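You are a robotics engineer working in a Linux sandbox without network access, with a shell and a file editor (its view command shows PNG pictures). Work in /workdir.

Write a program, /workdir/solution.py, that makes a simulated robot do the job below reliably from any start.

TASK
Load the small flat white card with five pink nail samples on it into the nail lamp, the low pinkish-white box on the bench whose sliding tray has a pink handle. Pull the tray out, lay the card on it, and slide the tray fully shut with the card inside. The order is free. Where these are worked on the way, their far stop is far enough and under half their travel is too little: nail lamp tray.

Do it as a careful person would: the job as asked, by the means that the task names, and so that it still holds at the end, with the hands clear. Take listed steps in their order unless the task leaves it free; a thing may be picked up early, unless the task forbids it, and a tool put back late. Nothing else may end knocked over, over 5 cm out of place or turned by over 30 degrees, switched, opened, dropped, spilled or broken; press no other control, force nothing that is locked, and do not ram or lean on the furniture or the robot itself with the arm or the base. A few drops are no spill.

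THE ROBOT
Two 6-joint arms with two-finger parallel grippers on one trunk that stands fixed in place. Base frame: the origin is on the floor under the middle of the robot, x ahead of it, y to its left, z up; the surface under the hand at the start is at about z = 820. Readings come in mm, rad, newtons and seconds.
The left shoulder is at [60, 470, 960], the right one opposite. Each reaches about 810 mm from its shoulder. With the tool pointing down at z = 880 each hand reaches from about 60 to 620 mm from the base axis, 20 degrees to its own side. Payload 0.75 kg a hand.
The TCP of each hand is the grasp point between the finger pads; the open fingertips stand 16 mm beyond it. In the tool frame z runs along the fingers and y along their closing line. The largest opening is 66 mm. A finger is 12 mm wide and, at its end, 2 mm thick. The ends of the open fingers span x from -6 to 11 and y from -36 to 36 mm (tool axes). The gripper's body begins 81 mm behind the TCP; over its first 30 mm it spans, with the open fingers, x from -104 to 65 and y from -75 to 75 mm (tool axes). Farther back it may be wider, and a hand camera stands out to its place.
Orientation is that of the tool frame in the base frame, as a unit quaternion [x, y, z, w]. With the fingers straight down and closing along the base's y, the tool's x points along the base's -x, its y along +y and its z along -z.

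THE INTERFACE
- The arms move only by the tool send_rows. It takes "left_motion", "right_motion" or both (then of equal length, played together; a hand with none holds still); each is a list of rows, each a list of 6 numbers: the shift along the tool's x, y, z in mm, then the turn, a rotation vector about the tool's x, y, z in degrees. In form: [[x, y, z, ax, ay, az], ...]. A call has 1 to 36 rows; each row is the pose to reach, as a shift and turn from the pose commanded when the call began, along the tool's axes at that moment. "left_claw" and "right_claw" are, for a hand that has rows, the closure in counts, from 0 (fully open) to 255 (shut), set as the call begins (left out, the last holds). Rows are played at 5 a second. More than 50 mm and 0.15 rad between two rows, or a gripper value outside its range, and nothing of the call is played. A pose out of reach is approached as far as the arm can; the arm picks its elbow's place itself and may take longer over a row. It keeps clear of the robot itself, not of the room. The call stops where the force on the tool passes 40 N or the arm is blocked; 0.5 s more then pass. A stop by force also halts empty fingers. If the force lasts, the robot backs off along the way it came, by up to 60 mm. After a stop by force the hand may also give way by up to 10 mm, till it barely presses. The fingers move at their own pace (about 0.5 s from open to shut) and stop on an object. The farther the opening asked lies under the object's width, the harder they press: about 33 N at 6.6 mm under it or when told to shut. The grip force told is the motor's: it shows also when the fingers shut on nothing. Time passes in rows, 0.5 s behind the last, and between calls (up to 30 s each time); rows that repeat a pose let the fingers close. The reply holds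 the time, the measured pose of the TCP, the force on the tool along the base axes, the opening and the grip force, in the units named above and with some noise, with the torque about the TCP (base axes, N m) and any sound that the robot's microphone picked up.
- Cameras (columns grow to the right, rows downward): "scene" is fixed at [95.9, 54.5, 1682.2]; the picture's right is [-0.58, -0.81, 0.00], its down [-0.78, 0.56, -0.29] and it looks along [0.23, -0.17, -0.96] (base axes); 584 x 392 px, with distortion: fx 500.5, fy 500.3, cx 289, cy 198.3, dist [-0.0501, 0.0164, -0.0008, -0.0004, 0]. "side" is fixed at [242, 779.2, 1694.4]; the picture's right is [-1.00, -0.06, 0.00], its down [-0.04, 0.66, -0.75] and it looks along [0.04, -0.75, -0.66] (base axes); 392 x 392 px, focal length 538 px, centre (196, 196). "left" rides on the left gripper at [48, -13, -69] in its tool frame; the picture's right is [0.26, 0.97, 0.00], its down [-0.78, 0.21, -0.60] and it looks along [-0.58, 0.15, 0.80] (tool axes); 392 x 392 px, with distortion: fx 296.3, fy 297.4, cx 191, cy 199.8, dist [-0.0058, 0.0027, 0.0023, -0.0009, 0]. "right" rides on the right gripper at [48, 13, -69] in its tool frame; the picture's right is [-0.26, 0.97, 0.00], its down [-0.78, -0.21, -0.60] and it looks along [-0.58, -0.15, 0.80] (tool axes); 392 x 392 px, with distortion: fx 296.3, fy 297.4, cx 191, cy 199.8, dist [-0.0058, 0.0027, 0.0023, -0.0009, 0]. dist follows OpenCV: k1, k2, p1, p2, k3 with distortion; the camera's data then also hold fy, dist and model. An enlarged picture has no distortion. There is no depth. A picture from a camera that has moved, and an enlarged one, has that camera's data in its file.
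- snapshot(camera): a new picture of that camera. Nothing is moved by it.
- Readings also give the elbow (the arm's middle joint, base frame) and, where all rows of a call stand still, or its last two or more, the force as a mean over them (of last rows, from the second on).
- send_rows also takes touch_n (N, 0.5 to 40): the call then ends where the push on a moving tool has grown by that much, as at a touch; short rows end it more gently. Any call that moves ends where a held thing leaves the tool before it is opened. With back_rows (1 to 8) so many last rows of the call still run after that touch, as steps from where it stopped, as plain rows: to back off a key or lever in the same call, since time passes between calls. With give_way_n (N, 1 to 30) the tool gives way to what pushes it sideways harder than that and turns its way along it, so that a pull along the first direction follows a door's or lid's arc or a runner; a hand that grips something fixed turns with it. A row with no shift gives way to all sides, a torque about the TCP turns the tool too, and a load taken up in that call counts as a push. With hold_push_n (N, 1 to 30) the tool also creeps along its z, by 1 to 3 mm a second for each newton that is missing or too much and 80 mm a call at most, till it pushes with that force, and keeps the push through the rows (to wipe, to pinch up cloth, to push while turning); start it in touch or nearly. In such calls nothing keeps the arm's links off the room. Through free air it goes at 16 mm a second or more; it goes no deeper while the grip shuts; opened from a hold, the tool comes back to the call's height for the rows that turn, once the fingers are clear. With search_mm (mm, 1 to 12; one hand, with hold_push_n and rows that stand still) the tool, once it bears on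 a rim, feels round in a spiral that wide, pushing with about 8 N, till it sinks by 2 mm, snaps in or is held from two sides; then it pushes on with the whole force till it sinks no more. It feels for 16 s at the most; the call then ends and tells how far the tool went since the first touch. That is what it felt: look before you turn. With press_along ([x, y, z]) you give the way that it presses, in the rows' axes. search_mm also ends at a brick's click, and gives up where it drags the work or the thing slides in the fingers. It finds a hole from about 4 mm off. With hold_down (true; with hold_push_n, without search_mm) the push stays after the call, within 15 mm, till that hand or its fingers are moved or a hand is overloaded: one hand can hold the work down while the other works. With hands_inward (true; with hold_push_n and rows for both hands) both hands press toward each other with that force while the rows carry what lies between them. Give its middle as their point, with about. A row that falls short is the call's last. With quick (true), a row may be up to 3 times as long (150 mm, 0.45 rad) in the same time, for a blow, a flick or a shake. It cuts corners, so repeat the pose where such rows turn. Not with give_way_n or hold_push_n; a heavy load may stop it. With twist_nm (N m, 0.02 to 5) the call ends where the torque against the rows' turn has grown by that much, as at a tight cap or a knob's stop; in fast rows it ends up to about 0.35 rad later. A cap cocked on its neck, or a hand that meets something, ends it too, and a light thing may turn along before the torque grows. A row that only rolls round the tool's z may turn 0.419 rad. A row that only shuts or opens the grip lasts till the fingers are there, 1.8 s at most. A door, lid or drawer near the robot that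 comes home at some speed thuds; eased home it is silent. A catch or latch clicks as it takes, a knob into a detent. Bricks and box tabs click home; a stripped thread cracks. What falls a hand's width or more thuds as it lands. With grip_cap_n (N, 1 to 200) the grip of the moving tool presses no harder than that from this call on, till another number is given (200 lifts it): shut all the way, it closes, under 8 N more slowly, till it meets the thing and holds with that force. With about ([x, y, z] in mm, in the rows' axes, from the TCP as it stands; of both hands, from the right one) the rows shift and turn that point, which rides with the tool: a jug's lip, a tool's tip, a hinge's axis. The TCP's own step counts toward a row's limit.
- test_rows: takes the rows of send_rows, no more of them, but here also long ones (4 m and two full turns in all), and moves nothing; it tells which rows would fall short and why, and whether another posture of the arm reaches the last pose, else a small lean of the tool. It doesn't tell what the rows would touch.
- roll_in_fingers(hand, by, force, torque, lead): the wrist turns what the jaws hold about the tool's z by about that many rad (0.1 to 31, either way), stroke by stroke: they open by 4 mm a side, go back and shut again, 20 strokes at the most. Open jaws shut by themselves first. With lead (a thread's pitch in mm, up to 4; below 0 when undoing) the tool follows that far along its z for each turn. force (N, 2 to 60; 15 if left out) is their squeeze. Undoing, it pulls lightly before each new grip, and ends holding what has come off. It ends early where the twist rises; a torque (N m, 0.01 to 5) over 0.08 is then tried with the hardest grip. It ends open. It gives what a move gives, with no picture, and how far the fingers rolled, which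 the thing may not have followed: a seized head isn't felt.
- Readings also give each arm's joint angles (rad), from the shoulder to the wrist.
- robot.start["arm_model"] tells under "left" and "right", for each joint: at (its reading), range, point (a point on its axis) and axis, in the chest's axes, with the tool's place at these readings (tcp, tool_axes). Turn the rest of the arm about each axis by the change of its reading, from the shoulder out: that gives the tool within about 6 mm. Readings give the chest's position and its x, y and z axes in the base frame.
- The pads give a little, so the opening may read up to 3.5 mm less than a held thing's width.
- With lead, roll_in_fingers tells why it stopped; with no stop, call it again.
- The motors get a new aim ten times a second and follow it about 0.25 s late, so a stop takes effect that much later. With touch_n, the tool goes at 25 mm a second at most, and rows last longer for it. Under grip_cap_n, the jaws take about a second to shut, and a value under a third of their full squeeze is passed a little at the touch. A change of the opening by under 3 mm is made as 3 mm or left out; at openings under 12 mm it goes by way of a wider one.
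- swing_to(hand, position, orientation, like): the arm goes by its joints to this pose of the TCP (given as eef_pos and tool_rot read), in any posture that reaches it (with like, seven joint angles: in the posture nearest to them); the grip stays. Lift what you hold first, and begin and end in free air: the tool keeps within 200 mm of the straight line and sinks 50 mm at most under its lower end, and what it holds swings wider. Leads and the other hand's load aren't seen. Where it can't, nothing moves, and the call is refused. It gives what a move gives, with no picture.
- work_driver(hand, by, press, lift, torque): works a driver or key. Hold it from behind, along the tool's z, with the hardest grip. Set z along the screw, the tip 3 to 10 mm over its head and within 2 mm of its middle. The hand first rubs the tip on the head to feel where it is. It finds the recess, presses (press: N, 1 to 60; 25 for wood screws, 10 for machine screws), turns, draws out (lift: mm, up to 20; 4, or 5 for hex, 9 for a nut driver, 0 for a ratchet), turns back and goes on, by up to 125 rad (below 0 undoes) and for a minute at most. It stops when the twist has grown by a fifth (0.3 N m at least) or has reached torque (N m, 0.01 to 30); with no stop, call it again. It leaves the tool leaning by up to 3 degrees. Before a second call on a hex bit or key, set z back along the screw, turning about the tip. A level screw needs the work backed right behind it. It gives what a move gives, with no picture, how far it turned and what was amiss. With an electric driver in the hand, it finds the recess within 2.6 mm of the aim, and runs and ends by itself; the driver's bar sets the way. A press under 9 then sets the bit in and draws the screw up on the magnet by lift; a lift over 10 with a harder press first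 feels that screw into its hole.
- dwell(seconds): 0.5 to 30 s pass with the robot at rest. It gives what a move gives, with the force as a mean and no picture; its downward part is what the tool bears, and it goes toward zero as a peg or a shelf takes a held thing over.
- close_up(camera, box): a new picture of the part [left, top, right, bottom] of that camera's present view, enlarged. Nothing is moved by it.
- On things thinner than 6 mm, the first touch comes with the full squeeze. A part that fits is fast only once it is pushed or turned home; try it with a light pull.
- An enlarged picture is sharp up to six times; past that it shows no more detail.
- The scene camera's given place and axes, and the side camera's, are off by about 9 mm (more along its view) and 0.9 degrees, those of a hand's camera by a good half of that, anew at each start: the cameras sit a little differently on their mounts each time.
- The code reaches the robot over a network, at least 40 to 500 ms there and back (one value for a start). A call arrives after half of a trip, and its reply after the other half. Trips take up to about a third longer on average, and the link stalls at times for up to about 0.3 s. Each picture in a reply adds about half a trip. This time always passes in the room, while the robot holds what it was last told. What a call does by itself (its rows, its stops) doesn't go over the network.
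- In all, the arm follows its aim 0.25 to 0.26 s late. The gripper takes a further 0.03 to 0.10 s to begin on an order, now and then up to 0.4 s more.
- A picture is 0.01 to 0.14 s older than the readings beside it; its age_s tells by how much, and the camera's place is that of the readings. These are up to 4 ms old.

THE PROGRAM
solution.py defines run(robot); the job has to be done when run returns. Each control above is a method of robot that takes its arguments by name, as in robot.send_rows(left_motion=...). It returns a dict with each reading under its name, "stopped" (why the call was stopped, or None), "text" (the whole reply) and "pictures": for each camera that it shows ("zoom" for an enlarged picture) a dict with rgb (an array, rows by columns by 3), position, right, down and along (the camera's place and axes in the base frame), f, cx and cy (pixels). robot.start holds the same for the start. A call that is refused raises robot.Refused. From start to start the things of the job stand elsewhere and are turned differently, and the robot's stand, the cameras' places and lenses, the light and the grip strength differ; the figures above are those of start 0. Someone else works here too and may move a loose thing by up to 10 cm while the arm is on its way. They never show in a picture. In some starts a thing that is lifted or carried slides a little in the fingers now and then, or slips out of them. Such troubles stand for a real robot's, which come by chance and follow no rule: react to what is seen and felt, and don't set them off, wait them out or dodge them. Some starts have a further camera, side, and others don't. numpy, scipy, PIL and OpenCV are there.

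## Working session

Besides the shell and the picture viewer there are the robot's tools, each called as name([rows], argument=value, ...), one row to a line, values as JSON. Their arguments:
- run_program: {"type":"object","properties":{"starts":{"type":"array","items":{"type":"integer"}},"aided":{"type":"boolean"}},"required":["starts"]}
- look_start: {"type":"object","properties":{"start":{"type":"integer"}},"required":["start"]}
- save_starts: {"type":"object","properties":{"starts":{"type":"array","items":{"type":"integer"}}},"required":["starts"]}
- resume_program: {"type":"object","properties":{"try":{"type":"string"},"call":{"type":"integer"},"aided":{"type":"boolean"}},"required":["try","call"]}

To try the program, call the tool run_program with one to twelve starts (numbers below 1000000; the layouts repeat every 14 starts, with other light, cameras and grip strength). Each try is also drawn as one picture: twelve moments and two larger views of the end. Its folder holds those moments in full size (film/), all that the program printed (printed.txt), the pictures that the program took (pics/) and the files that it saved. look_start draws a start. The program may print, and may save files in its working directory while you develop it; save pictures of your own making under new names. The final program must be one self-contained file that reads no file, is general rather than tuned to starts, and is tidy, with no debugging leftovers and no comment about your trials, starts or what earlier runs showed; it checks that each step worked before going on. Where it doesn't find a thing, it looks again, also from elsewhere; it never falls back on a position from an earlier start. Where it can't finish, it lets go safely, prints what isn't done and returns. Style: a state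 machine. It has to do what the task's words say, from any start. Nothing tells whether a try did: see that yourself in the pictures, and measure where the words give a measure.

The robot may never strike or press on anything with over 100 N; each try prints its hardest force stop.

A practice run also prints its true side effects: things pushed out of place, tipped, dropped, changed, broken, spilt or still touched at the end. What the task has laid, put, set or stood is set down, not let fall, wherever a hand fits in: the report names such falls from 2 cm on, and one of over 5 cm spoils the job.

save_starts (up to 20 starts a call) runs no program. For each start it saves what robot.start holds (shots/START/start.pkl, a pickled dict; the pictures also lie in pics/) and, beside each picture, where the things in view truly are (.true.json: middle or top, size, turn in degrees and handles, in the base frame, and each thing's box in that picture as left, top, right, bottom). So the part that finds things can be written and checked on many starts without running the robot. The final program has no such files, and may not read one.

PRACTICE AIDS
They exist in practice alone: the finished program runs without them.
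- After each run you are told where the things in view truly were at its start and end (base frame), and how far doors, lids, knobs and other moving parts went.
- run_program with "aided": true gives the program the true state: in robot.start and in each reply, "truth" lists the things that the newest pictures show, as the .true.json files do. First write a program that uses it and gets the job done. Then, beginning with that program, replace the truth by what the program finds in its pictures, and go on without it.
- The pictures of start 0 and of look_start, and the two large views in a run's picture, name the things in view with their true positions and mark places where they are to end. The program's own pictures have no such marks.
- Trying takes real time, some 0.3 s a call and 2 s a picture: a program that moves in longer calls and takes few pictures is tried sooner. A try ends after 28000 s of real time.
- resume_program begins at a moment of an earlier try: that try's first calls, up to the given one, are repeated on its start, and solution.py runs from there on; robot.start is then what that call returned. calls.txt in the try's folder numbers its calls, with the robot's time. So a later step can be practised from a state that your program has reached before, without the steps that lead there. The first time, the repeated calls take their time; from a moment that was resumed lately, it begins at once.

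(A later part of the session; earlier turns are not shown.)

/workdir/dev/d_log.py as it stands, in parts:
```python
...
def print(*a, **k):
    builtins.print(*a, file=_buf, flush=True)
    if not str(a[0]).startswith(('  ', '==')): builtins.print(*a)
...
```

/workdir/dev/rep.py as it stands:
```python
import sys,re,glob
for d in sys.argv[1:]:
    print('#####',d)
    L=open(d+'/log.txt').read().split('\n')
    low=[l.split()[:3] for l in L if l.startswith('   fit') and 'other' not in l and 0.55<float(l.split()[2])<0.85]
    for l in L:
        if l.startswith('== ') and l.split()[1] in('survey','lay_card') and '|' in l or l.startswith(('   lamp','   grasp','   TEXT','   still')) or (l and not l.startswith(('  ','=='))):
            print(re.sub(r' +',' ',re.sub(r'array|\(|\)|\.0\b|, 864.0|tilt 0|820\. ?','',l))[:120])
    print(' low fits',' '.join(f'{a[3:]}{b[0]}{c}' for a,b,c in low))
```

run_program(starts=[100,101,102,103,104,105,106,107,108,109,110,111])

```text
start 100: the program ran to its end; ended at 247 s after 139 calls; force stops 0; side effects: none; picture: runs/016_start100/film.png
truly, at the start (base frame, mm): nail lamp tray middle [601.0, 0.0, 831.0], slid to 0.0 (shut 0.0, open 115.0); nail sample card middle [390.0, -181.0, 823.0], turned 175.0 degrees; nail lamp bed top [605.0, 0.0, 832.0], turned -90.0 degrees; squeegee middle [410.0, 210.0, 832.0], turned 90.0 degrees; nail lamp start button middle [585.0, -50.0, 909.0], slid to -0.0 (shut 0.0, open 2.0); folded glasses middle [600.0, 180.0, 841.0], turned -82.0 degrees; glass cleaner spray trigger middle [448.0, 394.0, 1045.0], turned to -0.0 degrees (shut 0.0, open 20.0); nail lamp middle [620.0, 0.0, 864.0], turned -90.0 degrees; glass cleaner spray middle [480.0, 375.0, 955.0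], turned -30.0 degrees; tap aerator middle [600.0, 330.0, 827.0], turned -90.0 degrees; battery tester minus spring middle [595.0, -395.0, 829.0], slid to -0.0 (shut 0.0, open 3.0); mouth guard middle [684.0, 294.0, 826.0], turned -60.0 degrees
truly, at the end (base frame, mm): nail lamp tray middle [606.0, 0.0, 831.0], slid to 0.0 (shut 0.0, open 115.0); nail sample card middle [606.0, -5.0, 835.0], turned -146.0 degrees; nail lamp bed top [610.0, 0.0, 832.0], turned -90.0 degrees; glass cleaner spray trigger middle [448.0, 394.0, 1045.0], turned to -0.0 degrees (shut 0.0, open 20.0); glass cleaner spray middle [480.0, 375.0, 955.0], turned -30.0 degrees; squeegee middle [410.0, 210.0, 832.0], turned 90.0 degrees; gel brush middle [410.0, -800.0, 825.0], turned 90.0 degrees
truly, parts that move: nail lamp tray slides from 0 (shut) to 115 (open) mm: 0 at the start, 0 to 115 on the way, 0 at the end; nail lamp start button slides from 0 (shut) to 2 (open) mm: -0 at the start, -0 to -0 on the way, -0 at the end; glass cleaner spray trigger turns from 0 (shut) to 20 (open) degrees: -0 at the start, -0 to -0 on the way, -0 at the end; battery tester minus spring slides from 0 (shut) to 3 (open) mm: -0 at the start, -0 to -0 on the way, -0 at the end; wax warmer dial turns from 0 (shut) to 160 (open) degrees: 0 at the start, 0 to 0 on the way, 0 at the end; wax warmer lid turns from 0 (shut) to 100 (open) degrees: -0 at the start, -0 to -0 on the way, -0 at the end; battery tester test button slides from 0 (shut) to 2 (open) mm: -0 at the start, -0 to -0 on the way, -0 at the end
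Done: the card is in the lamp and the tray is shut.

start 101: the program ran to its end; ended at 338 s after 178 calls; force stops 0; side effects: none; picture: runs/016_start101/film.png
truly, at the start (base frame, mm): nail lamp tray middle [551.0, 0.0, 831.0], slid to 0.0 (shut 0.0, open 115.0); nail sample card middle [386.0, -213.0, 823.0], turned -135.0 degrees; squeegee middle [360.0, 210.0, 832.0], turned 90.0 degrees; nail lamp start button middle [535.0, -50.0, 909.0], slid to -0.0 (shut 0.0, open 2.0); folded glasses middle [550.0, 180.0, 841.0], turned -82.0 degrees; glass cleaner spray middle [430.0, 375.0, 955.0], turned -30.0 degrees; nail lamp middle [570.0, 0.0, 864.0], turned -90.0 degrees; wax tablet middle [620.0, -270.0, 829.0], turned -90.0 degrees; wax tablet middle [620.0, -330.0, 829.0], turned -90.0 degrees; tap aerator middle [550.0, 330.0, 827.0], turned -90.0 degrees; battery tester middle [545.0, -457.0, 829.0], turned -90.0 degrees; wax warmer dial middle [703.0, -260.0, 860.0], turned to 0.0 degrees (shut 0.0, open 160.0); rechargeable battery middle [630.0, -410.0, 845.0], turned -90.0 degrees; mouth guard middle [634.0, 293.0, 826.0], turned -60.0 degrees; rechargeable battery middle [630.0, -445.0, 845.0], turned -90.0 degrees; battery tester test button middle [545.0, -514.0, 839.0], slid to -0.0 (shut 0.0, open 2.0)
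truly, at the end (base frame, mm): nail lamp tray middle [550.0, -6.0, 831.0], slid to 0.0 (shut 0.0, open 115.0); nail sample card middle [570.0, 24.0, 835.0], turned -154.0 degrees; nail lamp bed top [554.0, -6.0, 832.0], turned -93.0 degrees; glass cleaner spray middle [430.0, 375.0, 955.0], turned -30.0 degrees; squeegee middle [360.0, 210.0, 832.0], turned 90.0 degrees; gel brush middle [360.0, -800.0, 825.0], turned 90.0 degrees; battery tester test button middle [545.0, -514.0, 839.0], slid to -0.0 (shut 0.0, open 2.0); battery tester middle [545.0, -457.0, 829.0], turned -90.0 degrees; electric toothbrush button middle [605.0, -600.0, 920.0], slid to -0.0 (shut 0.0, open 2.0)
truly, parts that move: nail lamp tray slides from 0 (shut) to 115 (open) mm: 0 at the start, 0 to 115 on the way, 0 at the end; nail lamp start button slides from 0 (shut) to 2 (open) mm: -0 at the start, -0 to -0 on the way, -0 at the end; wax warmer dial turns from 0 (shut) to 160 (open) degrees: 0 at the start, 0 to 0 on the way, 0 at the end; battery tester test button slides from 0 (shut) to 2 (open) mm: -0 at the start, -0 to -0 on the way, -0 at the end; ultrasonic cleaner start button slides from 0 (shut) to 2 (open) mm: -0 at the start, -0 to -0 on the way, -0 at the end; wax warmer lid turns from 0 (shut) to 100 (open) degrees: -0 at the start, -0 to -0 on the way, -0 at the end; batteries drawer slides from 0 (shut) to 495 (open) mm: 0 at the start, 0 to 0 on the way, 0 at the end; electric toothbrush button slides from 0 (shut) to 2 (open) mm: -0 at the start, -0 to -0 on the way, -0 at the end
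push_tray: the card is no longer seen in its place
Done: the card is in the lamp and the tray is shut.

start 102: the program ran to its end; ended at 283 s after 138 calls; force stops 0; side effects: none; picture: runs/016_start102/film.png
truly, at the start (base frame, mm): nail lamp tray middle [551.0, 50.0, 831.0], slid to 0.0 (shut 0.0, open 115.0); nail sample card middle [374.0, -283.0, 823.0], turned -59.0 degrees; glass cleaner spray trigger middle [398.0, 443.0, 1045.0], turned to -0.0 degrees (shut 0.0, open 20.0); nail lamp start button middle [535.0, 0.0, 909.0], slid to -0.0 (shut 0.0, open 2.0); glass cleaner spray middle [430.0, 425.0, 955.0], turned -30.0 degrees; nail lamp middle [570.0, 50.0, 864.0], turned -90.0 degrees; wax tablet middle [620.0, -220.0, 829.0], turned -90.0 degrees; wax tablet middle [620.0, -280.0, 829.0], turned -90.0 degrees; tap aerator middle [550.0, 380.0, 827.0], turned -90.0 degrees; battery tester middle [545.0, -407.0, 829.0], turned -90.0 degrees; wax warmer dial middle [703.0, -210.0, 860.0], turned to 0.0 degrees (shut 0.0, open 160.0); rechargeable battery middle [630.0, -360.0, 845.0], turned -90.0 degrees; battery tester test button middle [545.0, -464.0, 839.0], slid to -0.0 (shut 0.0, open 2.0); squeegee middle [360.0, 260.0, 832.0], turned 90.0 degrees; rechargeable battery middle [630.0, -395.0, 845.0], turned -90.0 degrees; nail lamp plug middle [728.0, -28.0, 836.0], turned 100.0 degrees
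truly, at the end (base frame, mm): nail lamp tray middle [554.0, 50.0, 831.0], slid to 0.0 (shut 0.0, open 115.0); nail sample card middle [553.0, 42.0, 835.0], turned 29.0 degrees; nail lamp bed top [557.0, 50.0, 832.0], turned -91.0 degrees; glass cleaner spray trigger middle [398.0, 443.0, 1045.0], turned to -0.0 degrees (shut 0.0, open 20.0); glass cleaner spray middle [430.0, 425.0, 955.0], turned -30.0 degrees; gel brush middle [360.0, -750.0, 825.0], turned 90.0 degrees; squeegee middle [360.0, 260.0, 832.0], turned 90.0 degrees; battery tester test button middle [545.0, -464.0, 839.0], slid to -0.0 (shut 0.0, open 2.0); electric toothbrush button middle [605.0, -550.0, 920.0], slid to -0.0 (shut 0.0, open 2.0); battery tester middle [545.0, -407.0, 829.0], turned -90.0 degrees; nail gel pot middle [360.0, -850.0, 830.0], turned 90.0 degrees
truly, parts that move: nail lamp tray slides from 0 (shut) to 115 (open) mm: 0 at the start, 0 to 114.1 on the way, 0 at the end; glass cleaner spray trigger turns from 0 (shut) to 20 (open) degrees: -0 at the start, -0 to -0 on the way, -0 at the end; nail lamp start button slides from 0 (shut) to 2 (open) mm: -0 at the start, -0 to -0 on the way, -0 at the end; wax warmer dial turns from 0 (shut) to 160 (open) degrees: 0 at the start, 0 to 0 on the way, 0 at the end; battery tester test button slides from 0 (shut) to 2 (open) mm: -0 at the start, -0 to -0 on the way, -0 at the end; wax warmer lid turns from 0 (shut) to 100 (open) degrees: -0 at the start, -0 to -0 on the way, -0 at the end; ultrasonic cleaner start button slides from 0 (shut) to 2 (open) mm: -0 at the start, -0 to -0 on the way, -0 at the end; electric toothbrush button slides from 0 (shut) to 2 (open) mm: -0 at the start, -0 to -0 on the way, -0 at the end
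Done: the card is in the lamp and the tray is shut.

start 103: the program ran to its end; ended at 327 s after 181 calls; force stops 0; side effects: none; picture: runs/016_start103/film.png
truly, at the start (base frame, mm): nail lamp tray middle [551.0, 50.0, 831.0], slid to 0.0 (shut 0.0, open 115.0); nail sample card middle [354.0, -266.0, 823.0], turned -68.0 degrees; glass cleaner spray trigger middle [398.0, 443.0, 1045.0], turned to -0.0 degrees (shut 0.0, open 20.0); glass cleaner spray middle [430.0, 425.0, 955.0], turned -30.0 degrees; nail lamp start button middle [535.0, 0.0, 909.0], slid to -0.0 (shut 0.0, open 2.0); battery tester minus spring middle [545.0, -345.0, 829.0], slid to -0.0 (shut 0.0, open 3.0); wax tablet middle [620.0, -220.0, 829.0], turned -90.0 degrees; wax tablet middle [620.0, -280.0, 829.0], turned -90.0 degrees; battery tester middle [545.0, -407.0, 829.0], turned -90.0 degrees; rechargeable battery middle [630.0, -360.0, 845.0], turned -90.0 degrees; battery tester test button middle [545.0, -464.0, 839.0], slid to -0.0 (shut 0.0, open 2.0); rechargeable battery middle [630.0, -395.0, 845.0], turned -90.0 degrees; nail lamp middle [570.0, 50.0, 864.0], turned -90.0 degrees; tap aerator middle [550.0, 380.0, 827.0], turned -90.0 degrees; gold ring middle [610.0, 430.0, 823.0], turned -90.0 degrees; wax warmer dial middle [703.0, -210.0, 860.0], turned to 0.0 degrees (shut 0.0, open 160.0)
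truly, at the end (base frame, mm): nail lamp tray middle [552.0, 45.0, 831.0], slid to 0.0 (shut 0.0, open 115.0); nail sample card middle [553.0, 36.0, 835.0], turned -149.0 degrees; nail lamp bed top [556.0, 45.0, 832.0], turned -93.0 degrees; glass cleaner spray trigger middle [398.0, 443.0, 1045.0], turned to -0.0 degrees (shut 0.0, open 20.0); glass cleaner spray middle [430.0, 425.0, 955.0], turned -30.0 degrees; squeegee middle [360.0, 260.0, 832.0], turned 90.0 degrees; gel brush middle [360.0, -750.0, 825.0], turned 90.0 degrees; battery tester test button middle [545.0, -464.0, 839.0], slid to -0.0 (shut 0.0, open 2.0); battery tester middle [545.0, -407.0, 829.0], turned -90.0 degrees; electric toothbrush button middle [605.0, -550.0, 920.0], slid to -0.0 (shut 0.0, open 2.0); tap aerator middle [550.0, 380.0, 827.0], turned -90.0 degrees; nail gel pot middle [360.0, -850.0, 830.0], turned 90.0 degrees
truly, parts that move: nail lamp tray slides from 0 (shut) to 115 (open) mm: 0 at the start, 0 to 115 on the way, 0 at the end; glass cleaner spray trigger turns from 0 (shut) to 20 (open) degrees: -0 at the start, -0 to -0 on the way, -0 at the end; nail lamp start button slides from 0 (shut) to 2 (open) mm: -0 at the start, -0 to -0 on the way, -0 at the end; battery tester minus spring slides from 0 (shut) to 3 (open) mm: -0 at the start, -0 to -0 on the way, -0 at the end; battery tester test button slides from 0 (shut) to 2 (open) mm: -0 at the start, -0 to -0 on the way, -0 at the end; wax warmer dial turns from 0 (shut) to 160 (open) degrees: 0 at the start, 0 to 0 on the way, 0 at the end; wax warmer lid turns from 0 (shut) to 100 (open) degrees: -0 at the start, -0 to -0 on the way, -0 at the end; dental drawer slides from 0 (shut) to 495 (open) mm: 0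 at the start, 0 to 0 on the way, 0 at the end
carry_card: the right arm was stopped
Done: the card is in the lamp and the tray is shut.

start 104: the program ran to its end; ended at 258 s after 141 calls; force stops 0; side effects: none; picture: runs/016_start104/film.png
truly, at the start (base frame, mm): nail lamp tray middle [551.0, 50.0, 831.0], slid to 0.0 (shut 0.0, open 115.0); nail sample card middle [458.0, -227.0, 823.0], turned -62.0 degrees; nail lamp bed top [555.0, 50.0, 832.0], turned -90.0 degrees; nail lamp start button middle [535.0, 0.0, 909.0], slid to -0.0 (shut 0.0, open 2.0); squeegee middle [360.0, 260.0, 832.0], turned 90.0 degrees; battery tester minus spring middle [545.0, -345.0, 829.0], slid to -0.0 (shut 0.0, open 3.0); wax tablet middle [620.0, -220.0, 829.0], turned -90.0 degrees; nail lamp middle [570.0, 50.0, 864.0], turned -90.0 degrees; folded glasses middle [550.0, 230.0, 841.0], turned -82.0 degrees; wax tablet middle [620.0, -280.0, 829.0], turned -90.0 degrees; glass cleaner spray middle [430.0, 425.0, 955.0], turned -30.0 degrees; battery tester middle [545.0, -407.0, 829.0], turned -90.0 degrees; rechargeable battery middle [630.0, -360.0, 845.0], turned -90.0 degrees; wax warmer dial middle [703.0, -210.0, 860.0], turned to 0.0 degrees (shut 0.0, open 160.0); battery tester test button middle [545.0, -464.0, 839.0], slid to -0.0 (shut 0.0, open 2.0); rechargeable battery middle [630.0, -395.0, 845.0], turned -90.0 degrees
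truly, at the end (base frame, mm): nail lamp tray middle [556.0, 52.0, 831.0], slid to 0.0 (shut 0.0, open 115.0); nail sample card middle [557.0, 43.0, 835.0], turned -151.0 degrees; nail lamp bed top [560.0, 52.0, 832.0], turned -92.0 degrees; glass cleaner spray trigger middle [398.0, 443.0, 1045.0], turned to -0.0 degrees (shut 0.0, open 20.0); glass cleaner spray middle [430.0, 425.0, 955.0], turned -30.0 degrees; gel brush middle [360.0, -750.0, 825.0], turned 90.0 degrees; squeegee middle [360.0, 260.0, 832.0], turned 90.0 degrees; battery tester test button middle [545.0, -464.0, 839.0], slid to -0.0 (shut 0.0, open 2.0); battery tester middle [545.0, -407.0, 829.0], turned -90.0 degrees; electric toothbrush button middle [605.0, -550.0, 920.0], slid to -0.0 (shut 0.0, open 2.0)
truly, parts that move: nail lamp tray slides from 0 (shut) to 115 (open) mm: 0 at the start, 0 to 114.6 on the way, 0 at the end; nail lamp start button slides from 0 (shut) to 2 (open) mm: -0 at the start, -0 to -0 on the way, -0 at the end; battery tester minus spring slides from 0 (shut) to 3 (open) mm: -0 at the start, -0 to -0 on the way, -0 at the end; wax warmer dial turns from 0 (shut) to 160 (open) degrees: 0 at the start, 0 to 0 on the way, 0 at the end; battery tester test button slides from 0 (shut) to 2 (open) mm: -0 at the start, -0 to -0 on the way, -0 at the end; glass cleaner spray trigger turns from 0 (shut) to 20 (open) degrees: -0 at the start, -0 to -0 on the way, -0 at the end; wax warmer lid turns from 0 (shut) to 100 (open) degrees: -0 at the start, -0 to -0 on the way, -0 at the end; electric toothbrush button slides from 0 (shut) to 2 (open) mm: -0 at the start, -0 to -0 on the way, -0 at the end
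Done: the card is in the lamp and the tray is shut.

start 105: the simulator could not run this start; take another

start 106: the program ran to its end; ended at 362 s after 170 calls; force stops 0; side effects: none; picture: runs/016_start106/film.png
truly, at the start (base frame, mm): nail lamp tray middle [551.0, 50.0, 831.0], slid to 0.0 (shut 0.0, open 115.0); nail sample card middle [391.0, -3.0, 823.0], turned 179.0 degrees; nail lamp start button middle [535.0, 0.0, 909.0], slid to -0.0 (shut 0.0, open 2.0); squeegee middle [360.0, 260.0, 832.0], turned 90.0 degrees; glass cleaner spray trigger middle [398.0, 443.0, 1045.0], turned to -0.0 degrees (shut 0.0, open 20.0); wax tablet middle [620.0, -220.0, 829.0], turned -90.0 degrees; nail lamp middle [570.0, 50.0, 864.0], turned -90.0 degrees; wax tablet middle [620.0, -280.0, 829.0], turned -90.0 degrees; glass cleaner spray middle [430.0, 425.0, 955.0], turned -30.0 degrees; folded glasses middle [550.0, 230.0, 841.0], turned -82.0 degrees; wax warmer dial middle [703.0, -210.0, 860.0], turned to 0.0 degrees (shut 0.0, open 160.0); rechargeable battery middle [630.0, -360.0, 845.0], turned -90.0 degrees; battery tester middle [545.0, -407.0, 829.0], turned -90.0 degrees; dental drawer middle [514.0, -250.0, 656.0], slid to 0.0 (shut 0.0, open 495.0); rechargeable battery middle [630.0, -395.0, 845.0], turned -90.0 degrees; battery tester test button middle [545.0, -464.0, 839.0], slid to -0.0 (shut 0.0, open 2.0)
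truly, at the end (base frame, mm): nail lamp tray middle [547.0, 45.0, 831.0], slid to 0.0 (shut 0.0, open 115.0); nail sample card middle [550.0, 34.0, 835.0], turned -151.0 degrees; nail lamp bed top [551.0, 45.0, 832.0], turned -93.0 degrees; glass cleaner spray trigger middle [398.0, 443.0, 1045.0], turned to -0.0 degrees (shut 0.0, open 20.0); glass cleaner spray middle [430.0, 425.0, 955.0], turned -30.0 degrees; gel brush middle [360.0, -750.0, 825.0], turned 90.0 degrees; squeegee middle [360.0, 260.0, 832.0], turned 90.0 degrees; battery tester test button middle [545.0, -464.0, 839.0], slid to -0.0 (shut 0.0, open 2.0); electric toothbrush button middle [605.0, -550.0, 920.0], slid to -0.0 (shut 0.0, open 2.0); battery tester middle [545.0, -407.0, 829.0], turned -90.0 degrees
truly, parts that move: nail lamp tray slides from 0 (shut) to 115 (open) mm: 0 at the start, 0 to 115 on the way, 0 at the end; nail lamp start button slides from 0 (shut) to 2 (open) mm: -0 at the start, -0 to -0 on the way, -0 at the end; glass cleaner spray trigger turns from 0 (shut) to 20 (open) degrees: -0 at the start, -0 to -0 on the way, -0 at the end; wax warmer dial turns from 0 (shut) to 160 (open) degrees: 0 at the start, 0 to 0 on the way, 0 at the end; dental drawer slides from 0 (shut) to 495 (open) mm: 0 at the start, 0 to 0 on the way, 0 at the end; battery tester test button slides from 0 (shut) to 2 (open) mm: -0 at the start, -0 to -0 on the way, -0 at the end; electric toothbrush button slides from 0 (shut) to 2 (open) mm: -0 at the start, -0 to -0 on the way, -0 at the end; nails drawer slides from 0 (shut) to 495 (open) mm: 0 at the start, 0 to 0 on the way, 0 at the end
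Done: the card is in the lamp and the tray is shut.

start 107: the program ran to its end; ended at 271 s after 142 calls; force stops 0; side effects: none; picture: runs/016_start107/film.png
truly, at the start (base frame, mm): nail lamp tray middle [551.0, 50.0, 831.0], slid to 0.0 (shut 0.0, open 115.0); nail sample card middle [452.0, -133.0, 823.0], turned -138.0 degrees; squeegee middle [360.0, 260.0, 832.0], turned 90.0 degrees; nail lamp start button middle [535.0, 0.0, 909.0], slid to -0.0 (shut 0.0, open 2.0); folded glasses middle [550.0, 230.0, 841.0], turned -82.0 degrees; glass cleaner spray middle [430.0, 425.0, 955.0], turned -30.0 degrees; nail lamp middle [570.0, 50.0, 864.0], turned -90.0 degrees; tap aerator middle [550.0, 380.0, 827.0], turned -90.0 degrees; mouth guard middle [634.0, 343.0, 826.0], turned -60.0 degrees; wax tablet middle [620.0, -220.0, 829.0], turned -90.0 degrees
truly, at the end (base frame, mm): nail lamp tray middle [556.0, 51.0, 831.0], slid to 0.0 (shut 0.0, open 115.0); nail sample card middle [560.0, 44.0, 835.0], turned -153.0 degrees; nail lamp bed top [560.0, 51.0, 832.0], turned -92.0 degrees; glass cleaner spray middle [430.0, 425.0, 955.0], turned -30.0 degrees; squeegee middle [360.0, 260.0, 832.0], turned 90.0 degrees; gel brush middle [360.0, -750.0, 825.0], turned 90.0 degrees; battery tester test button middle [545.0, -464.0, 839.0], slid to -0.0 (shut 0.0, open 2.0); electric toothbrush button middle [605.0, -550.0, 920.0], slid to -0.0 (shut 0.0, open 2.0); battery tester middle [545.0, -407.0, 829.0], turned -90.0 degrees; nail gel pot middle [360.0, -850.0, 830.0], turned 90.0 degrees; tap aerator middle [550.0, 380.0, 827.0], turned -90.0 degrees
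truly, parts that move: nail lamp tray slides from 0 (shut) to 115 (open) mm: 0 at the start, 0 to 115 on the way, 0 at the end; nail lamp start button slides from 0 (shut) to 2 (open) mm: -0 at the start, -0 to -0 on the way, -0 at the end; battery tester test button slides from 0 (shut) to 2 (open) mm: -0 at the start, -0 to -0 on the way, -0 at the end; electric toothbrush button slides from 0 (shut) to 2 (open) mm: -0 at the start, -0 to -0 on the way, -0 at the end; wax warmer dial turns from 0 (shut) to 160 (open) degrees: 0 at the start, 0 to 0 on the way, 0 at the end; wax warmer lid turns from 0 (shut) to 100 (open) degrees: -0 at the start, -0 to -0 on the way, -0 at the end; ultrasonic cleaner start button slides from 0 (shut) to 2 (open) mm: -0 at the start, -0 to -0 on the way, -0 at the end
Done: the card is in the lamp and the tray is shut.

start 108: the program ran to its end; ended at 274 s after 165 calls; force stops 0; side effects: none; picture: runs/016_start108/film.png
truly, at the start (base frame, mm): nail lamp tray middle [551.0, 50.0, 831.0], slid to 0.0 (shut 0.0, open 115.0); nail sample card middle [409.0, -92.0, 823.0], turned -35.0 degrees; squeegee middle [360.0, 260.0, 832.0], turned 90.0 degrees; nail lamp start button middle [535.0, 0.0, 909.0], slid to -0.0 (shut 0.0, open 2.0); glass cleaner spray middle [430.0, 425.0, 955.0], turned -30.0 degrees; folded glasses middle [550.0, 230.0, 841.0], turned -82.0 degrees; nail lamp middle [570.0, 50.0, 864.0], turned -90.0 degrees; wax tablet middle [620.0, -220.0, 829.0], turned -90.0 degrees; wax tablet middle [620.0, -280.0, 829.0], turned -90.0 degrees; tap aerator middle [550.0, 380.0, 827.0], turned -90.0 degrees; battery tester middle [545.0, -407.0, 829.0], turned -90.0 degrees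; rechargeable battery middle [630.0, -360.0, 845.0], turned -90.0 degrees; wax warmer dial middle [703.0, -210.0, 860.0], turned to 0.0 degrees (shut 0.0, open 160.0); battery tester test button middle [545.0, -464.0, 839.0], slid to -0.0 (shut 0.0, open 2.0); rechargeable battery middle [630.0, -395.0, 845.0], turned -90.0 degrees; mouth guard middle [634.0, 343.0, 826.0], turned -60.0 degrees
truly, at the end (base frame, mm): nail lamp tray middle [550.0, 48.0, 831.0], slid to 0.0 (shut 0.0, open 115.0); nail sample card middle [551.0, 54.0, 835.0], turned -37.0 degrees; nail lamp bed top [554.0, 48.0, 832.0], turned -94.0 degrees; glass cleaner spray trigger middle [398.0, 443.0, 1045.0], turned to -0.0 degrees (shut 0.0, open 20.0); glass cleaner spray middle [430.0, 425.0, 955.0], turned -30.0 degrees; squeegee middle [360.0, 260.0, 832.0], turned 90.0 degrees; gel brush middle [360.0, -750.0, 825.0], turned 90.0 degrees; battery tester test button middle [545.0, -464.0, 839.0], slid to -0.0 (shut 0.0, open 2.0); battery tester middle [545.0, -407.0, 829.0], turned -90.0 degrees; electric toothbrush button middle [605.0, -550.0, 920.0], slid to -0.0 (shut 0.0, open 2.0); tap aerator middle [550.0, 380.0, 827.0], turned -90.0 degrees; nail gel pot middle [360.0, -850.0, 830.0], turned 90.0 degrees
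truly, parts that move: nail lamp tray slides from 0 (shut) to 115 (open) mm: 0 at the start, 0 to 113.6 on the way, 0 at the end; nail lamp start button slides from 0 (shut) to 2 (open) mm: -0 at the start, -0 to -0 on the way, -0 at the end; wax warmer dial turns from 0 (shut) to 160 (open) degrees: 0 at the start, 0 to 0 on the way, 0 at the end; battery tester test button slides from 0 (shut) to 2 (open) mm: -0 at the start, -0 to -0 on the way, -0 at the end; glass cleaner spray trigger turns from 0 (shut) to 20 (open) degrees: -0 at the start, -0 to -0 on the way, -0 at the end; wax warmer lid turns from 0 (shut) to 100 (open) degrees: -0 at the start, -0 to -0 on the way, -0 at the end; ultrasonic cleaner start button slides from 0 (shut) to 2 (open) mm: -0 at the start, -0 to -0 on the way, -0 at the end; electric toothbrush button slides from 0 (shut) to 2 (open) mm: -0 at the start, -0 to -0 on the way, -0 at the end
approach_card: the left hand's camera does not see the card
Done: the card is in the lamp and the tray is shut.

start 109: the program ran to its end; ended at 411 s after 245 calls; force stops 0; side effects: none; picture: runs/016_start109/film.png
truly, at the start (base frame, mm): nail lamp tray middle [601.0, 50.0, 831.0], slid to 0.0 (shut 0.0, open 115.0); nail sample card middle [421.0, -39.0, 823.0], turned 44.0 degrees; nail lamp bed top [605.0, 50.0, 832.0], turned -90.0 degrees; squeegee middle [410.0, 260.0, 832.0], turned 90.0 degrees; nail lamp start button middle [585.0, 0.0, 909.0], slid to -0.0 (shut 0.0, open 2.0); battery tester minus spring middle [595.0, -345.0, 829.0], slid to -0.0 (shut 0.0, open 3.0); glass cleaner spray trigger middle [448.0, 443.0, 1045.0], turned to -0.0 degrees (shut 0.0, open 20.0); wax tablet middle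 [670.0, -220.0, 829.0], turned -90.0 degrees; glass cleaner spray middle [480.0, 425.0, 955.0], turned -30.0 degrees; wax tablet middle [670.0, -280.0, 829.0], turned -90.0 degrees; nail lamp middle [620.0, 50.0, 864.0], turned -90.0 degrees; folded glasses middle [600.0, 230.0, 841.0], turned -82.0 degrees; battery tester middle [595.0, -407.0, 829.0], turned -90.0 degrees; rechargeable battery middle [680.0, -360.0, 845.0], turned -90.0 degrees; battery tester test button middle [595.0, -464.0, 839.0], slid to -0.0 (shut 0.0, open 2.0); wax warmer dial middle [753.0, -210.0, 860.0], turned to 0.0 degrees (shut 0.0, open 160.0)
truly, at the end (base frame, mm): nail lamp tray middle [606.0, 52.0, 831.0], slid to 0.0 (shut 0.0, open 115.0); nail sample card middle [605.0, 38.0, 835.0], turned 63.0 degrees; nail lamp bed top [610.0, 52.0, 832.0], turned -92.0 degrees; glass cleaner spray trigger middle [448.0, 443.0, 1045.0], turned to -0.0 degrees (shut 0.0, open 20.0); glass cleaner spray middle [480.0, 425.0, 955.0], turned -30.0 degrees; squeegee middle [410.0, 260.0, 832.0], turned 90.0 degrees; gel brush middle [410.0, -750.0, 825.0], turned 90.0 degrees
truly, parts that move: nail lamp tray slides from 0 (shut) to 115 (open) mm: 0 at the start, 0 to 115 on the way, 0 at the end; nail lamp start button slides from 0 (shut) to 2 (open) mm: -0 at the start, -0 to -0 on the way, -0 at the end; battery tester minus spring slides from 0 (shut) to 3 (open) mm: -0 at the start, -0 to -0 on the way, -0 at the end; glass cleaner spray trigger turns from 0 (shut) to 20 (open) degrees: -0 at the start, -0 to -0 on the way, -0 at the end; battery tester test button slides from 0 (shut) to 2 (open) mm: -0 at the start, -0 to -0 on the way, -0 at the end; wax warmer dial turns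 from 0 (shut) to 160 (open) degrees: 0 at the start, 0 to 0 on the way, 0 at the end; wax warmer lid turns from 0 (shut) to 100 (open) degrees: -0 at the start, -0 to -0 on the way, -0 at the end
push_tray: the card is no longer seen in its place
Done: the card is in the lamp and the tray is shut.

start 110: the program ran to its end; ended at 294 s after 147 calls; force stops 0; side effects: none; picture: runs/016_start110/film.png
truly, at the start (base frame, mm): nail lamp tray middle [551.0, 50.0, 831.0], slid to 0.0 (shut 0.0, open 115.0); nail sample card middle [441.0, -218.0, 823.0], turned 92.0 degrees; glass cleaner spray trigger middle [398.0, 443.0, 1045.0], turned to -0.0 degrees (shut 0.0, open 20.0); nail lamp start button middle [535.0, 0.0, 909.0], slid to -0.0 (shut 0.0, open 2.0); glass cleaner spray middle [430.0, 425.0, 955.0], turned -30.0 degrees; wax tablet middle [620.0, -220.0, 829.0], turned -90.0 degrees; nail lamp middle [570.0, 50.0, 864.0], turned -90.0 degrees; wax tablet middle [620.0, -280.0, 829.0], turned -90.0 degrees; battery tester middle [545.0, -407.0, 829.0], turned -90.0 degrees; rechargeable battery middle [630.0, -360.0, 845.0], turned -90.0 degrees; battery tester test button middle [545.0, -464.0, 839.0], slid to -0.0 (shut 0.0, open 2.0); wax warmer dial middle [703.0, -210.0, 860.0], turned to 0.0 degrees (shut 0.0, open 160.0); rechargeable battery middle [630.0, -395.0, 845.0], turned -90.0 degrees; tap aerator middle [550.0, 380.0, 827.0], turned -90.0 degrees
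truly, at the end (base frame, mm): nail lamp tray middle [560.0, 48.0, 831.0], slid to 0.0 (shut 0.0, open 115.0); nail sample card middle [561.0, 41.0, 835.0], turned 29.0 degrees; nail lamp bed top [564.0, 48.0, 832.0], turned -90.0 degrees; glass cleaner spray trigger middle [398.0, 443.0, 1045.0], turned to -0.0 degrees (shut 0.0, open 20.0); glass cleaner spray middle [430.0, 425.0, 955.0], turned -30.0 degrees; gel brush middle [360.0, -750.0, 825.0], turned 90.0 degrees; squeegee middle [360.0, 260.0, 832.0], turned 90.0 degrees; battery tester test button middle [545.0, -464.0, 839.0], slid to -0.0 (shut 0.0, open 2.0); electric toothbrush button middle [605.0, -550.0, 920.0], slid to -0.0 (shut 0.0, open 2.0); battery tester middle [545.0, -407.0, 829.0], turned -90.0 degrees; nail gel pot middle [360.0, -850.0, 830.0], turned 90.0 degrees
truly, parts that move: nail lamp tray slides from 0 (shut) to 115 (open) mm: 0 at the start, 0 to 115 on the way, 0 at the end; glass cleaner spray trigger turns from 0 (shut) to 20 (open) degrees: -0 at the start, -0 to -0 on the way, -0 at the end; nail lamp start button slides from 0 (shut) to 2 (open) mm: -0 at the start, -0 to -0 on the way, -0 at the end; battery tester test button slides from 0 (shut) to 2 (open) mm: -0 at the start, -0 to -0 on the way, -0 at the end; wax warmer dial turns from 0 (shut) to 160 (open) degrees: 0 at the start, 0 to 0 on the way, 0 at the end; wax warmer lid turns from 0 (shut) to 100 (open) degrees: -0 at the start, -0 to -0 on the way, -0 at the end; ultrasonic cleaner start button slides from 0 (shut) to 2 (open) mm: -0 at the start, -0 to -0 on the way, -0 at the end; electric toothbrush button slides from 0 (shut) to 2 (open) mm: -0 at the start, -0 to -0 on the way, -0 at the end
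Done: the card is in the lamp and the tray is shut.

start 111: the simulator could not run this start; take another
```

```bash
cd /workdir; python3 dev/rep.py runs/016_start101 runs/016_start103 runs/016_start108 runs/016_start109; grep -v '^   fit' runs/016_start103/log.txt | awk '/== pick_card/{g=1} g; g&&/== survey/{exit}' | cut -c1-260; for d in runs/016_*; do echo $d $(python3 dev/rep.py $d | grep 'low fits'); done
```

```text
##### runs/016_start101
 lamp [490.5 -10.2 ] -1.4 travel 0 card [ 387. , -227.9, ], 44 False
 grasp right lean 15 spot [445.5 -9.1 832. ] steady_lamp 
 lamp [490.2 -9. ] -3 travel 114.6 card [ 387. , -227.9, ], 44 False
 grasp right lean 20 spot [445.7 -6.7 832. ] gauge_tray pick_card
 still_there lamp True ['1.00', '1.00', '1.00']
 lamp [490.1 -9.4 ] -2.8 travel 114.2 card [446.8, -19.5, 832. ], 26 True
 still_there card False ['0.00', '0.00', '0.02', '0.00', '0.05', '0.04']
push_tray: the card is no longer seen in its place
 lamp [489.1 -11. ] -3.3 travel 114.4 card [463.5, 21.3, 832. ], 26 True
 still_there card True ['0.96', '0.96', '0.96']
 lamp [489.6 -12.9 ] -4.4 travel 0.1 card None True
Done: the card is in the lamp and the tray is shut.
 low fits #41C0.80
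##### runs/016_start103
 lamp [462.4 61.4 ] -0.4 travel 0 card [ 335.5, -244.5, ], -68 False
 grasp right lean 25 spot [417.4 61.6 832. ] steady_lamp 
 lamp [460.1 61.7 ] -1.5 travel 115.2 card [ 335.5, -244.5, ], -68 False
 grasp right lean 25 spot [415. 62.8 832. ] gauge_tray pick_card
 still_there lamp True ['0.99', '0.99', '0.99']
carry_card: the right arm was stopped
 lamp [460.1 61.7 ] -1.5 travel 115.1 card [410.9, 23.3, 832. ], 32 False
 grasp right lean 25 spot [415. 62.9 832. ] gauge_tray pick_card
 lamp [460.8 59.1 ] -0.5 travel 114.7 card [416.6, 50.5, 832. ], 33 True
 still_there card True ['0.99', '0.99', '0.99']
 lamp [463.3 59.4 ] -2.9 travel 0.1 card None True
Done: the card is in the lamp and the tray is shut.
 low fits #25H0.83 #43H0.83 #52C0.84 #58H0.83
##### runs/016_start108
 lamp [471.3 68. ] -0.2 travel 0 card [399.6, -73.5, ], -35 False
 grasp left lean 25 spot [426.3 68.2 832. ] steady_lamp 
 lamp [469. 67.8 ] -1 travel 112.7 card [399.6, -73.5, ], -35 False
 grasp left lean 25 spot [425. 68.6 832. ] gauge_tray pick_card
approach_card: the left hand's camera does not see the card
 lamp [469.1 67.8 ] -1 travel 113 card [340.9, -87.2, ], -34 False
 grasp left lean 25 spot [425.1 68.6 832. ] gauge_tray pick_card
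 still_there lamp True ['1.00', '1.00', '1.00']
 lamp [469.5 71.6 ] -2.2 travel 112.6 card [426.5, 77.6, 832. ], -35 True
 still_there card True ['0.64', '0.64', '0.64']
 lamp [469.9 70.5 ] -3.6 travel -0.2 card None True
Done: the card is in the lamp and the tray is shut.
 low fits #2H0.83 #28C0.60 #59C0.64 #60C0.64 #61C0.64 #71H0.81
##### runs/016_start109
 lamp [524.6 62.1 ] -0.2 travel 0 card [415.5, -25.2, ], 44 False
 grasp right lean 15 spot [ 434.1 -127.6 ] approach_card pick_card
 lamp [524.7 62.1 ] -0.2 travel 0 card [ 429.5, -131.4, ], 39 False
 grasp right lean 30 spot [479.7 62.3 832. ] steady_lamp pick_card
 lamp [522.3 62.9 ] -0.1 travel 113.4 card [ 429.5, -131.4, ], 39 False
 grasp right lean 30 spot [478.3 63. 832. ] gauge_tray pick_card
 still_there lamp True ['1.00', '1.00', '1.00']
 lamp [522.3 62.9 ] -0.2 travel 113.4 card [479.5, 54.7, 832. ], 40 True
 still_there card False ['0.00', '0.00', '0.21', '0.02', '0.05', '0.16']
push_tray: the card is no longer seen in its place
 lamp [522.3 62.9 ] -0.2 travel 113.3 card [509.4, 53.1, 832. ], 41 False
 grasp right lean 35 spot [478.3 63. 832. ] gauge_tray pick_card
 lamp [522.7 63.2 ] -0.2 travel 113.4 card [477.6, 50.7, 832. ], 65 True
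 lamp [529.5 66.2 ] -2.1 travel 0.1 card None True
Done: the card is in the lamp and the tray is shut.
 low fits #4C0.81 #18C0.84 #35C0.83 #49C0.81 #54C0.83 #72C0.80 #81C0.83 #87C0.81
== pick_card 
   send r tip [ 330.9 -260.5  819.6] len 25 left [-1.  -1.5 -1.7] [ 0.1  0.2 -0.1] F [3.1, -3.9, 12.0] w 65.4 t 134.5  
   grip r (255, 10.0) 44.6 8.5
   held off [-0.3 -0.1 -1.2] [ 0.2  0.2 -0.1] w 44.6
   send r tip [ 330.9 -260.5  852.1] len 31 left [ 0.3 -1.   4. ] [ 0.7 -0.3 -0.5] F [-1.4, -0.8, -10.0] w 44.6 t 142.4  
   held off [-0.3 -0.1 -1.2] [ 0.1  0.1 -0.1] w 44.6
== carry_card 
   send r tip [396.2 -91.7 852.1] len 182 left [-1.  -0.6 -1.9] [0.3 0.3 0.5] F [-10.1, -13.6, -0.3] w 44.6 t 147.5  
   held off [-0.3 -0.1 -1.2] [ 0.   0.1 -0. ] w 44.6
   still_there lamp True ['0.99', '0.99', '0.99']
   send r tip [415.   52.8 852.1] len 145 left [-0.3 -0.6 -0.2] [ 0.3 -0.  -0.3] F [7.2, 9.8, 1.2] w 27.9 t 151.6 stopped in row 10 (right hand): the held thing left the tool; the commanded pose is now the measured one 
carry_card: the right arm was stopped
== let_go 
   grip r (0,) 65.7 0.0
   send r tip [415.2  53.1 877. ] len 25 left [1.5 0.5 5.5] [ 0.4 -0.2 -0.3] F [-3.2, -3.7, -9.3] w 65.7 t 155.6  
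   send r tip [397.8  42.7 951. ] len 82 left [ 0.  -0.  -1.6] [-0.1  0.1  0.2] F [-2.1, -4.1, -8.8] w 65.7 t 157.9  
   send r tip [ 144.1 -345.8 1064.9] len 477 left [-2.1  1.1  2.7] [-0.6  0.4  0.1] F [3.6, 7.7, 5.6] w 65.7 t 161.4  
   send r tip [ 204.3 -511.5 1064.9] len 177 left [ 3.6 -1.4 -1.4] [-0.1 -0.2  0.1] F [-5.1, -0.2, -5.1] w 65.7 t 164.7  
== survey 
runs/016_start100 low fits #41C0.84
runs/016_start101 low fits #41C0.80
runs/016_start102 low fits
runs/016_start103 low fits #25H0.83 #43H0.83 #52C0.84 #58H0.83
runs/016_start104 low fits #23H0.76 #37C0.80 #43H0.70
runs/016_start106 low fits #35H0.84 #48C0.81 #54H0.84
runs/016_start107 low fits #2H0.82 #35C0.79 #62H0.82
runs/016_start108 low fits #2H0.83 #28C0.60 #59C0.64 #60C0.64 #61C0.64 #71H0.81
runs/016_start109 low fits #4C0.81 #18C0.84 #35C0.83 #49C0.81 #54C0.83 #72C0.80 #81C0.83 #87C0.81
runs/016_start110 low fits #52C0.57 #53C0.57 #54C0.57 #63C0.63
```

View /workdir/runs/016_start108/film.png

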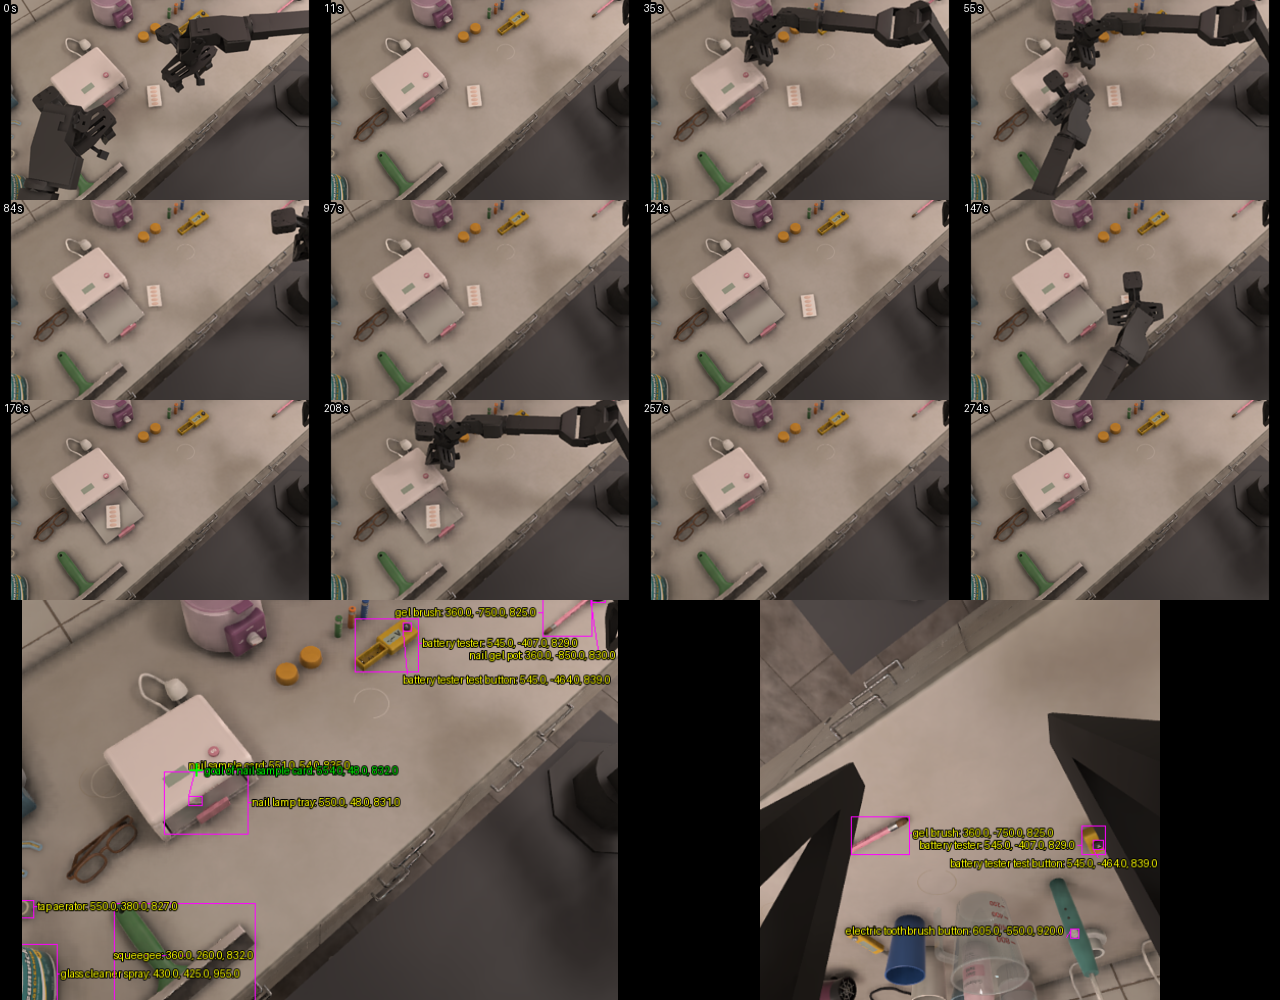

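```bash
cd /workdir; python3 - <<'EOF'
import json,glob
seen=set()
for f in sorted(glob.glob('shots/*/pics/*.true.json')):
    d=json.load(open(f)); 
    if isinstance(d,dict):
        for k in d:
            if k not in seen: seen.add(k); print('key',k,str(d[k])[:300])
        d=d['things']
    for t in d:
        if ('lamp' in t['name'] or 'goal' in t['name'] or 'card' in t['name']) and t['name'] not in seen:
            seen.add(t['name']); print(t)
EOF
cat runs/016_start101/printed.txt | tail -5
```

```text
key time_s 0.0
key things [{'name': 'nail lamp tray', 'centre': [551.0, 50.0, 831.0], 'handles': [[482.0, 50.0, 845.0]], 'moves': 'slides', 'axis': [-1.0, 0.0, 0.0], 'now': 0.0, 'shut_open': [0.0, 115.0], 'box': [51, 149, 128, 208]}, {'name': 'nail sample card', 'centre': [312.0, -202.0, 823.0], 'size': [80.0, 45.0, 6.0], 'y
{'name': 'nail lamp tray', 'centre': [551.0, 50.0, 831.0], 'handles': [[482.0, 50.0, 845.0]], 'moves': 'slides', 'axis': [-1.0, 0.0, 0.0], 'now': 0.0, 'shut_open': [0.0, 115.0], 'box': [51, 149, 128, 208]}
{'name': 'nail sample card', 'centre': [312.0, -202.0, 823.0], 'size': [80.0, 45.0, 6.0], 'yaw': 63.0, 'tilt': 0, 'foot_top_z': [820.0, 826.0]}
{'name': 'nail lamp start button', 'centre': [535.0, 0.0, 909.0], 'handles': [[535.0, 0.0, 912.0]], 'moves': 'slides', 'axis': [0.0, 0.0, -1.0], 'now': -0.0, 'shut_open': [0.0, 2.0]}
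{'name': 'nail lamp', 'centre': [570.0, 50.0, 864.0], 'size': [190.0, 160.0, 88.0], 'yaw': -90.0, 'tilt': 0, 'foot_top_z': [820.0, 908.0], 'box': [-1, 157, 146, 301]}
{'name': 'nail lamp plug', 'centre': [728.0, 22.0, 836.0], 'size': [36.0, 54.0, 49.0], 'yaw': 100.0, 'tilt': 32, 'foot_top_z': [801.0, 871.0]}
{'name': 'nail lamp bed', 'top': [605.0, 50.0, 832.0], 'size': [120.0, 100.0], 'yaw': -90.0}
{'name': 'nail lamp cord', 'centre': [735.0, 7.0, 836.0], 'corners': [[651.0, 15.0, 835.0], [785.0, -14.0, 824.0], [794.0, 4.0, 840.0], [650.0, 20.0, 840.0]], 'top_z': 848.0, 'box': [33, 356, 41, 364]}
push_tray: the card is no longer seen in its place
Done: the card is in the lamp and the tray is shut.
```

```bash
cd /workdir; python3 - <<'EOF'
import glob,re
for d in sorted(glob.glob('runs/01[0-9]_*')):
    try: L=open(d+'/log.txt').read().split('\n')
    except: continue
    out=[]
    for l in L:
        if 'held off' in l:
            v=[float(x) for x in re.findall(r'-?\d+\.\d*',l)]
            if max(map(abs,v[:3]))>4 or max(map(abs,v[3:6]))>3: out.append(l.strip())
        if 'stopped' in l and 'send' in l: out.append(l[l.index('stopped'):][:80])
        if 'TEXT' in l: out.append(l.strip()[:80])
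    F=[max(abs(float(x)) for x in re.findall(r'F \[([^\]]*)\]',l)[0].split(',')) for l in L if ' F [' in l]
    N=[sum(float(x)**2 for x in re.findall(r'F \[([^\]]*)\]',l)[0].split(','))**.5 for l in L if ' F [' in l]
    print(d,'maxF %.0f'%max(N or [0]),out[:6])
EOF
```

```text
runs/010_start1 maxF 35 []
runs/010_start11 maxF 35 []
runs/010_start8 maxF 37 ['stopped in row 7 (right hand): the held thing left the tool; the commanded pose ', 'TEXT heard: thud']
runs/011_start10 maxF 40 []
runs/011_start2 maxF 37 ['stopped in row 3 (left hand): the force on the tool passed its limit at 40 N (th', 'stopped in row 3 (left hand): the force on the tool passed its limit at 40 N (th', 'TEXT heard: thud']
runs/011_start27 maxF 33 []
runs/011_start7 maxF 31 []
runs/013_start1 maxF 34 ['TEXT heard: thud']
runs/013_start27 maxF 32 ['TEXT heard: thud']
runs/013_start3 maxF 32 []
runs/014_start0 maxF 30 ['held off [-12.4  -3.8  23.5] [ 8.3  1.2 -0.7] w 41.9', 'stopped in row 1 (right hand): the held thing left the tool; the commanded pose ']
runs/014_start2 maxF 37 []
runs/014_start3 maxF 19 []
runs/014_start7 maxF 27 []
runs/015_start1 maxF 33 []
runs/015_start10 maxF 35 []
runs/015_start11 maxF 20 []
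runs/015_start3 maxF 32 []
runs/015_start7 maxF 27 []
runs/015_start8 maxF 35 []
runs/016_start100 maxF 34 []
runs/016_start101 maxF 30 []
runs/016_start102 maxF 27 []
runs/016_start103 maxF 30 ['stopped in row 10 (right hand): the held thing left the tool; the commanded pose']
runs/016_start104 maxF 26 []
runs/016_start106 maxF 31 []
runs/016_start107 maxF 32 ['TEXT heard: thud']
runs/016_start108 maxF 31 []
runs/016_start109 maxF 30 []
runs/016_start110 maxF 26 []
```

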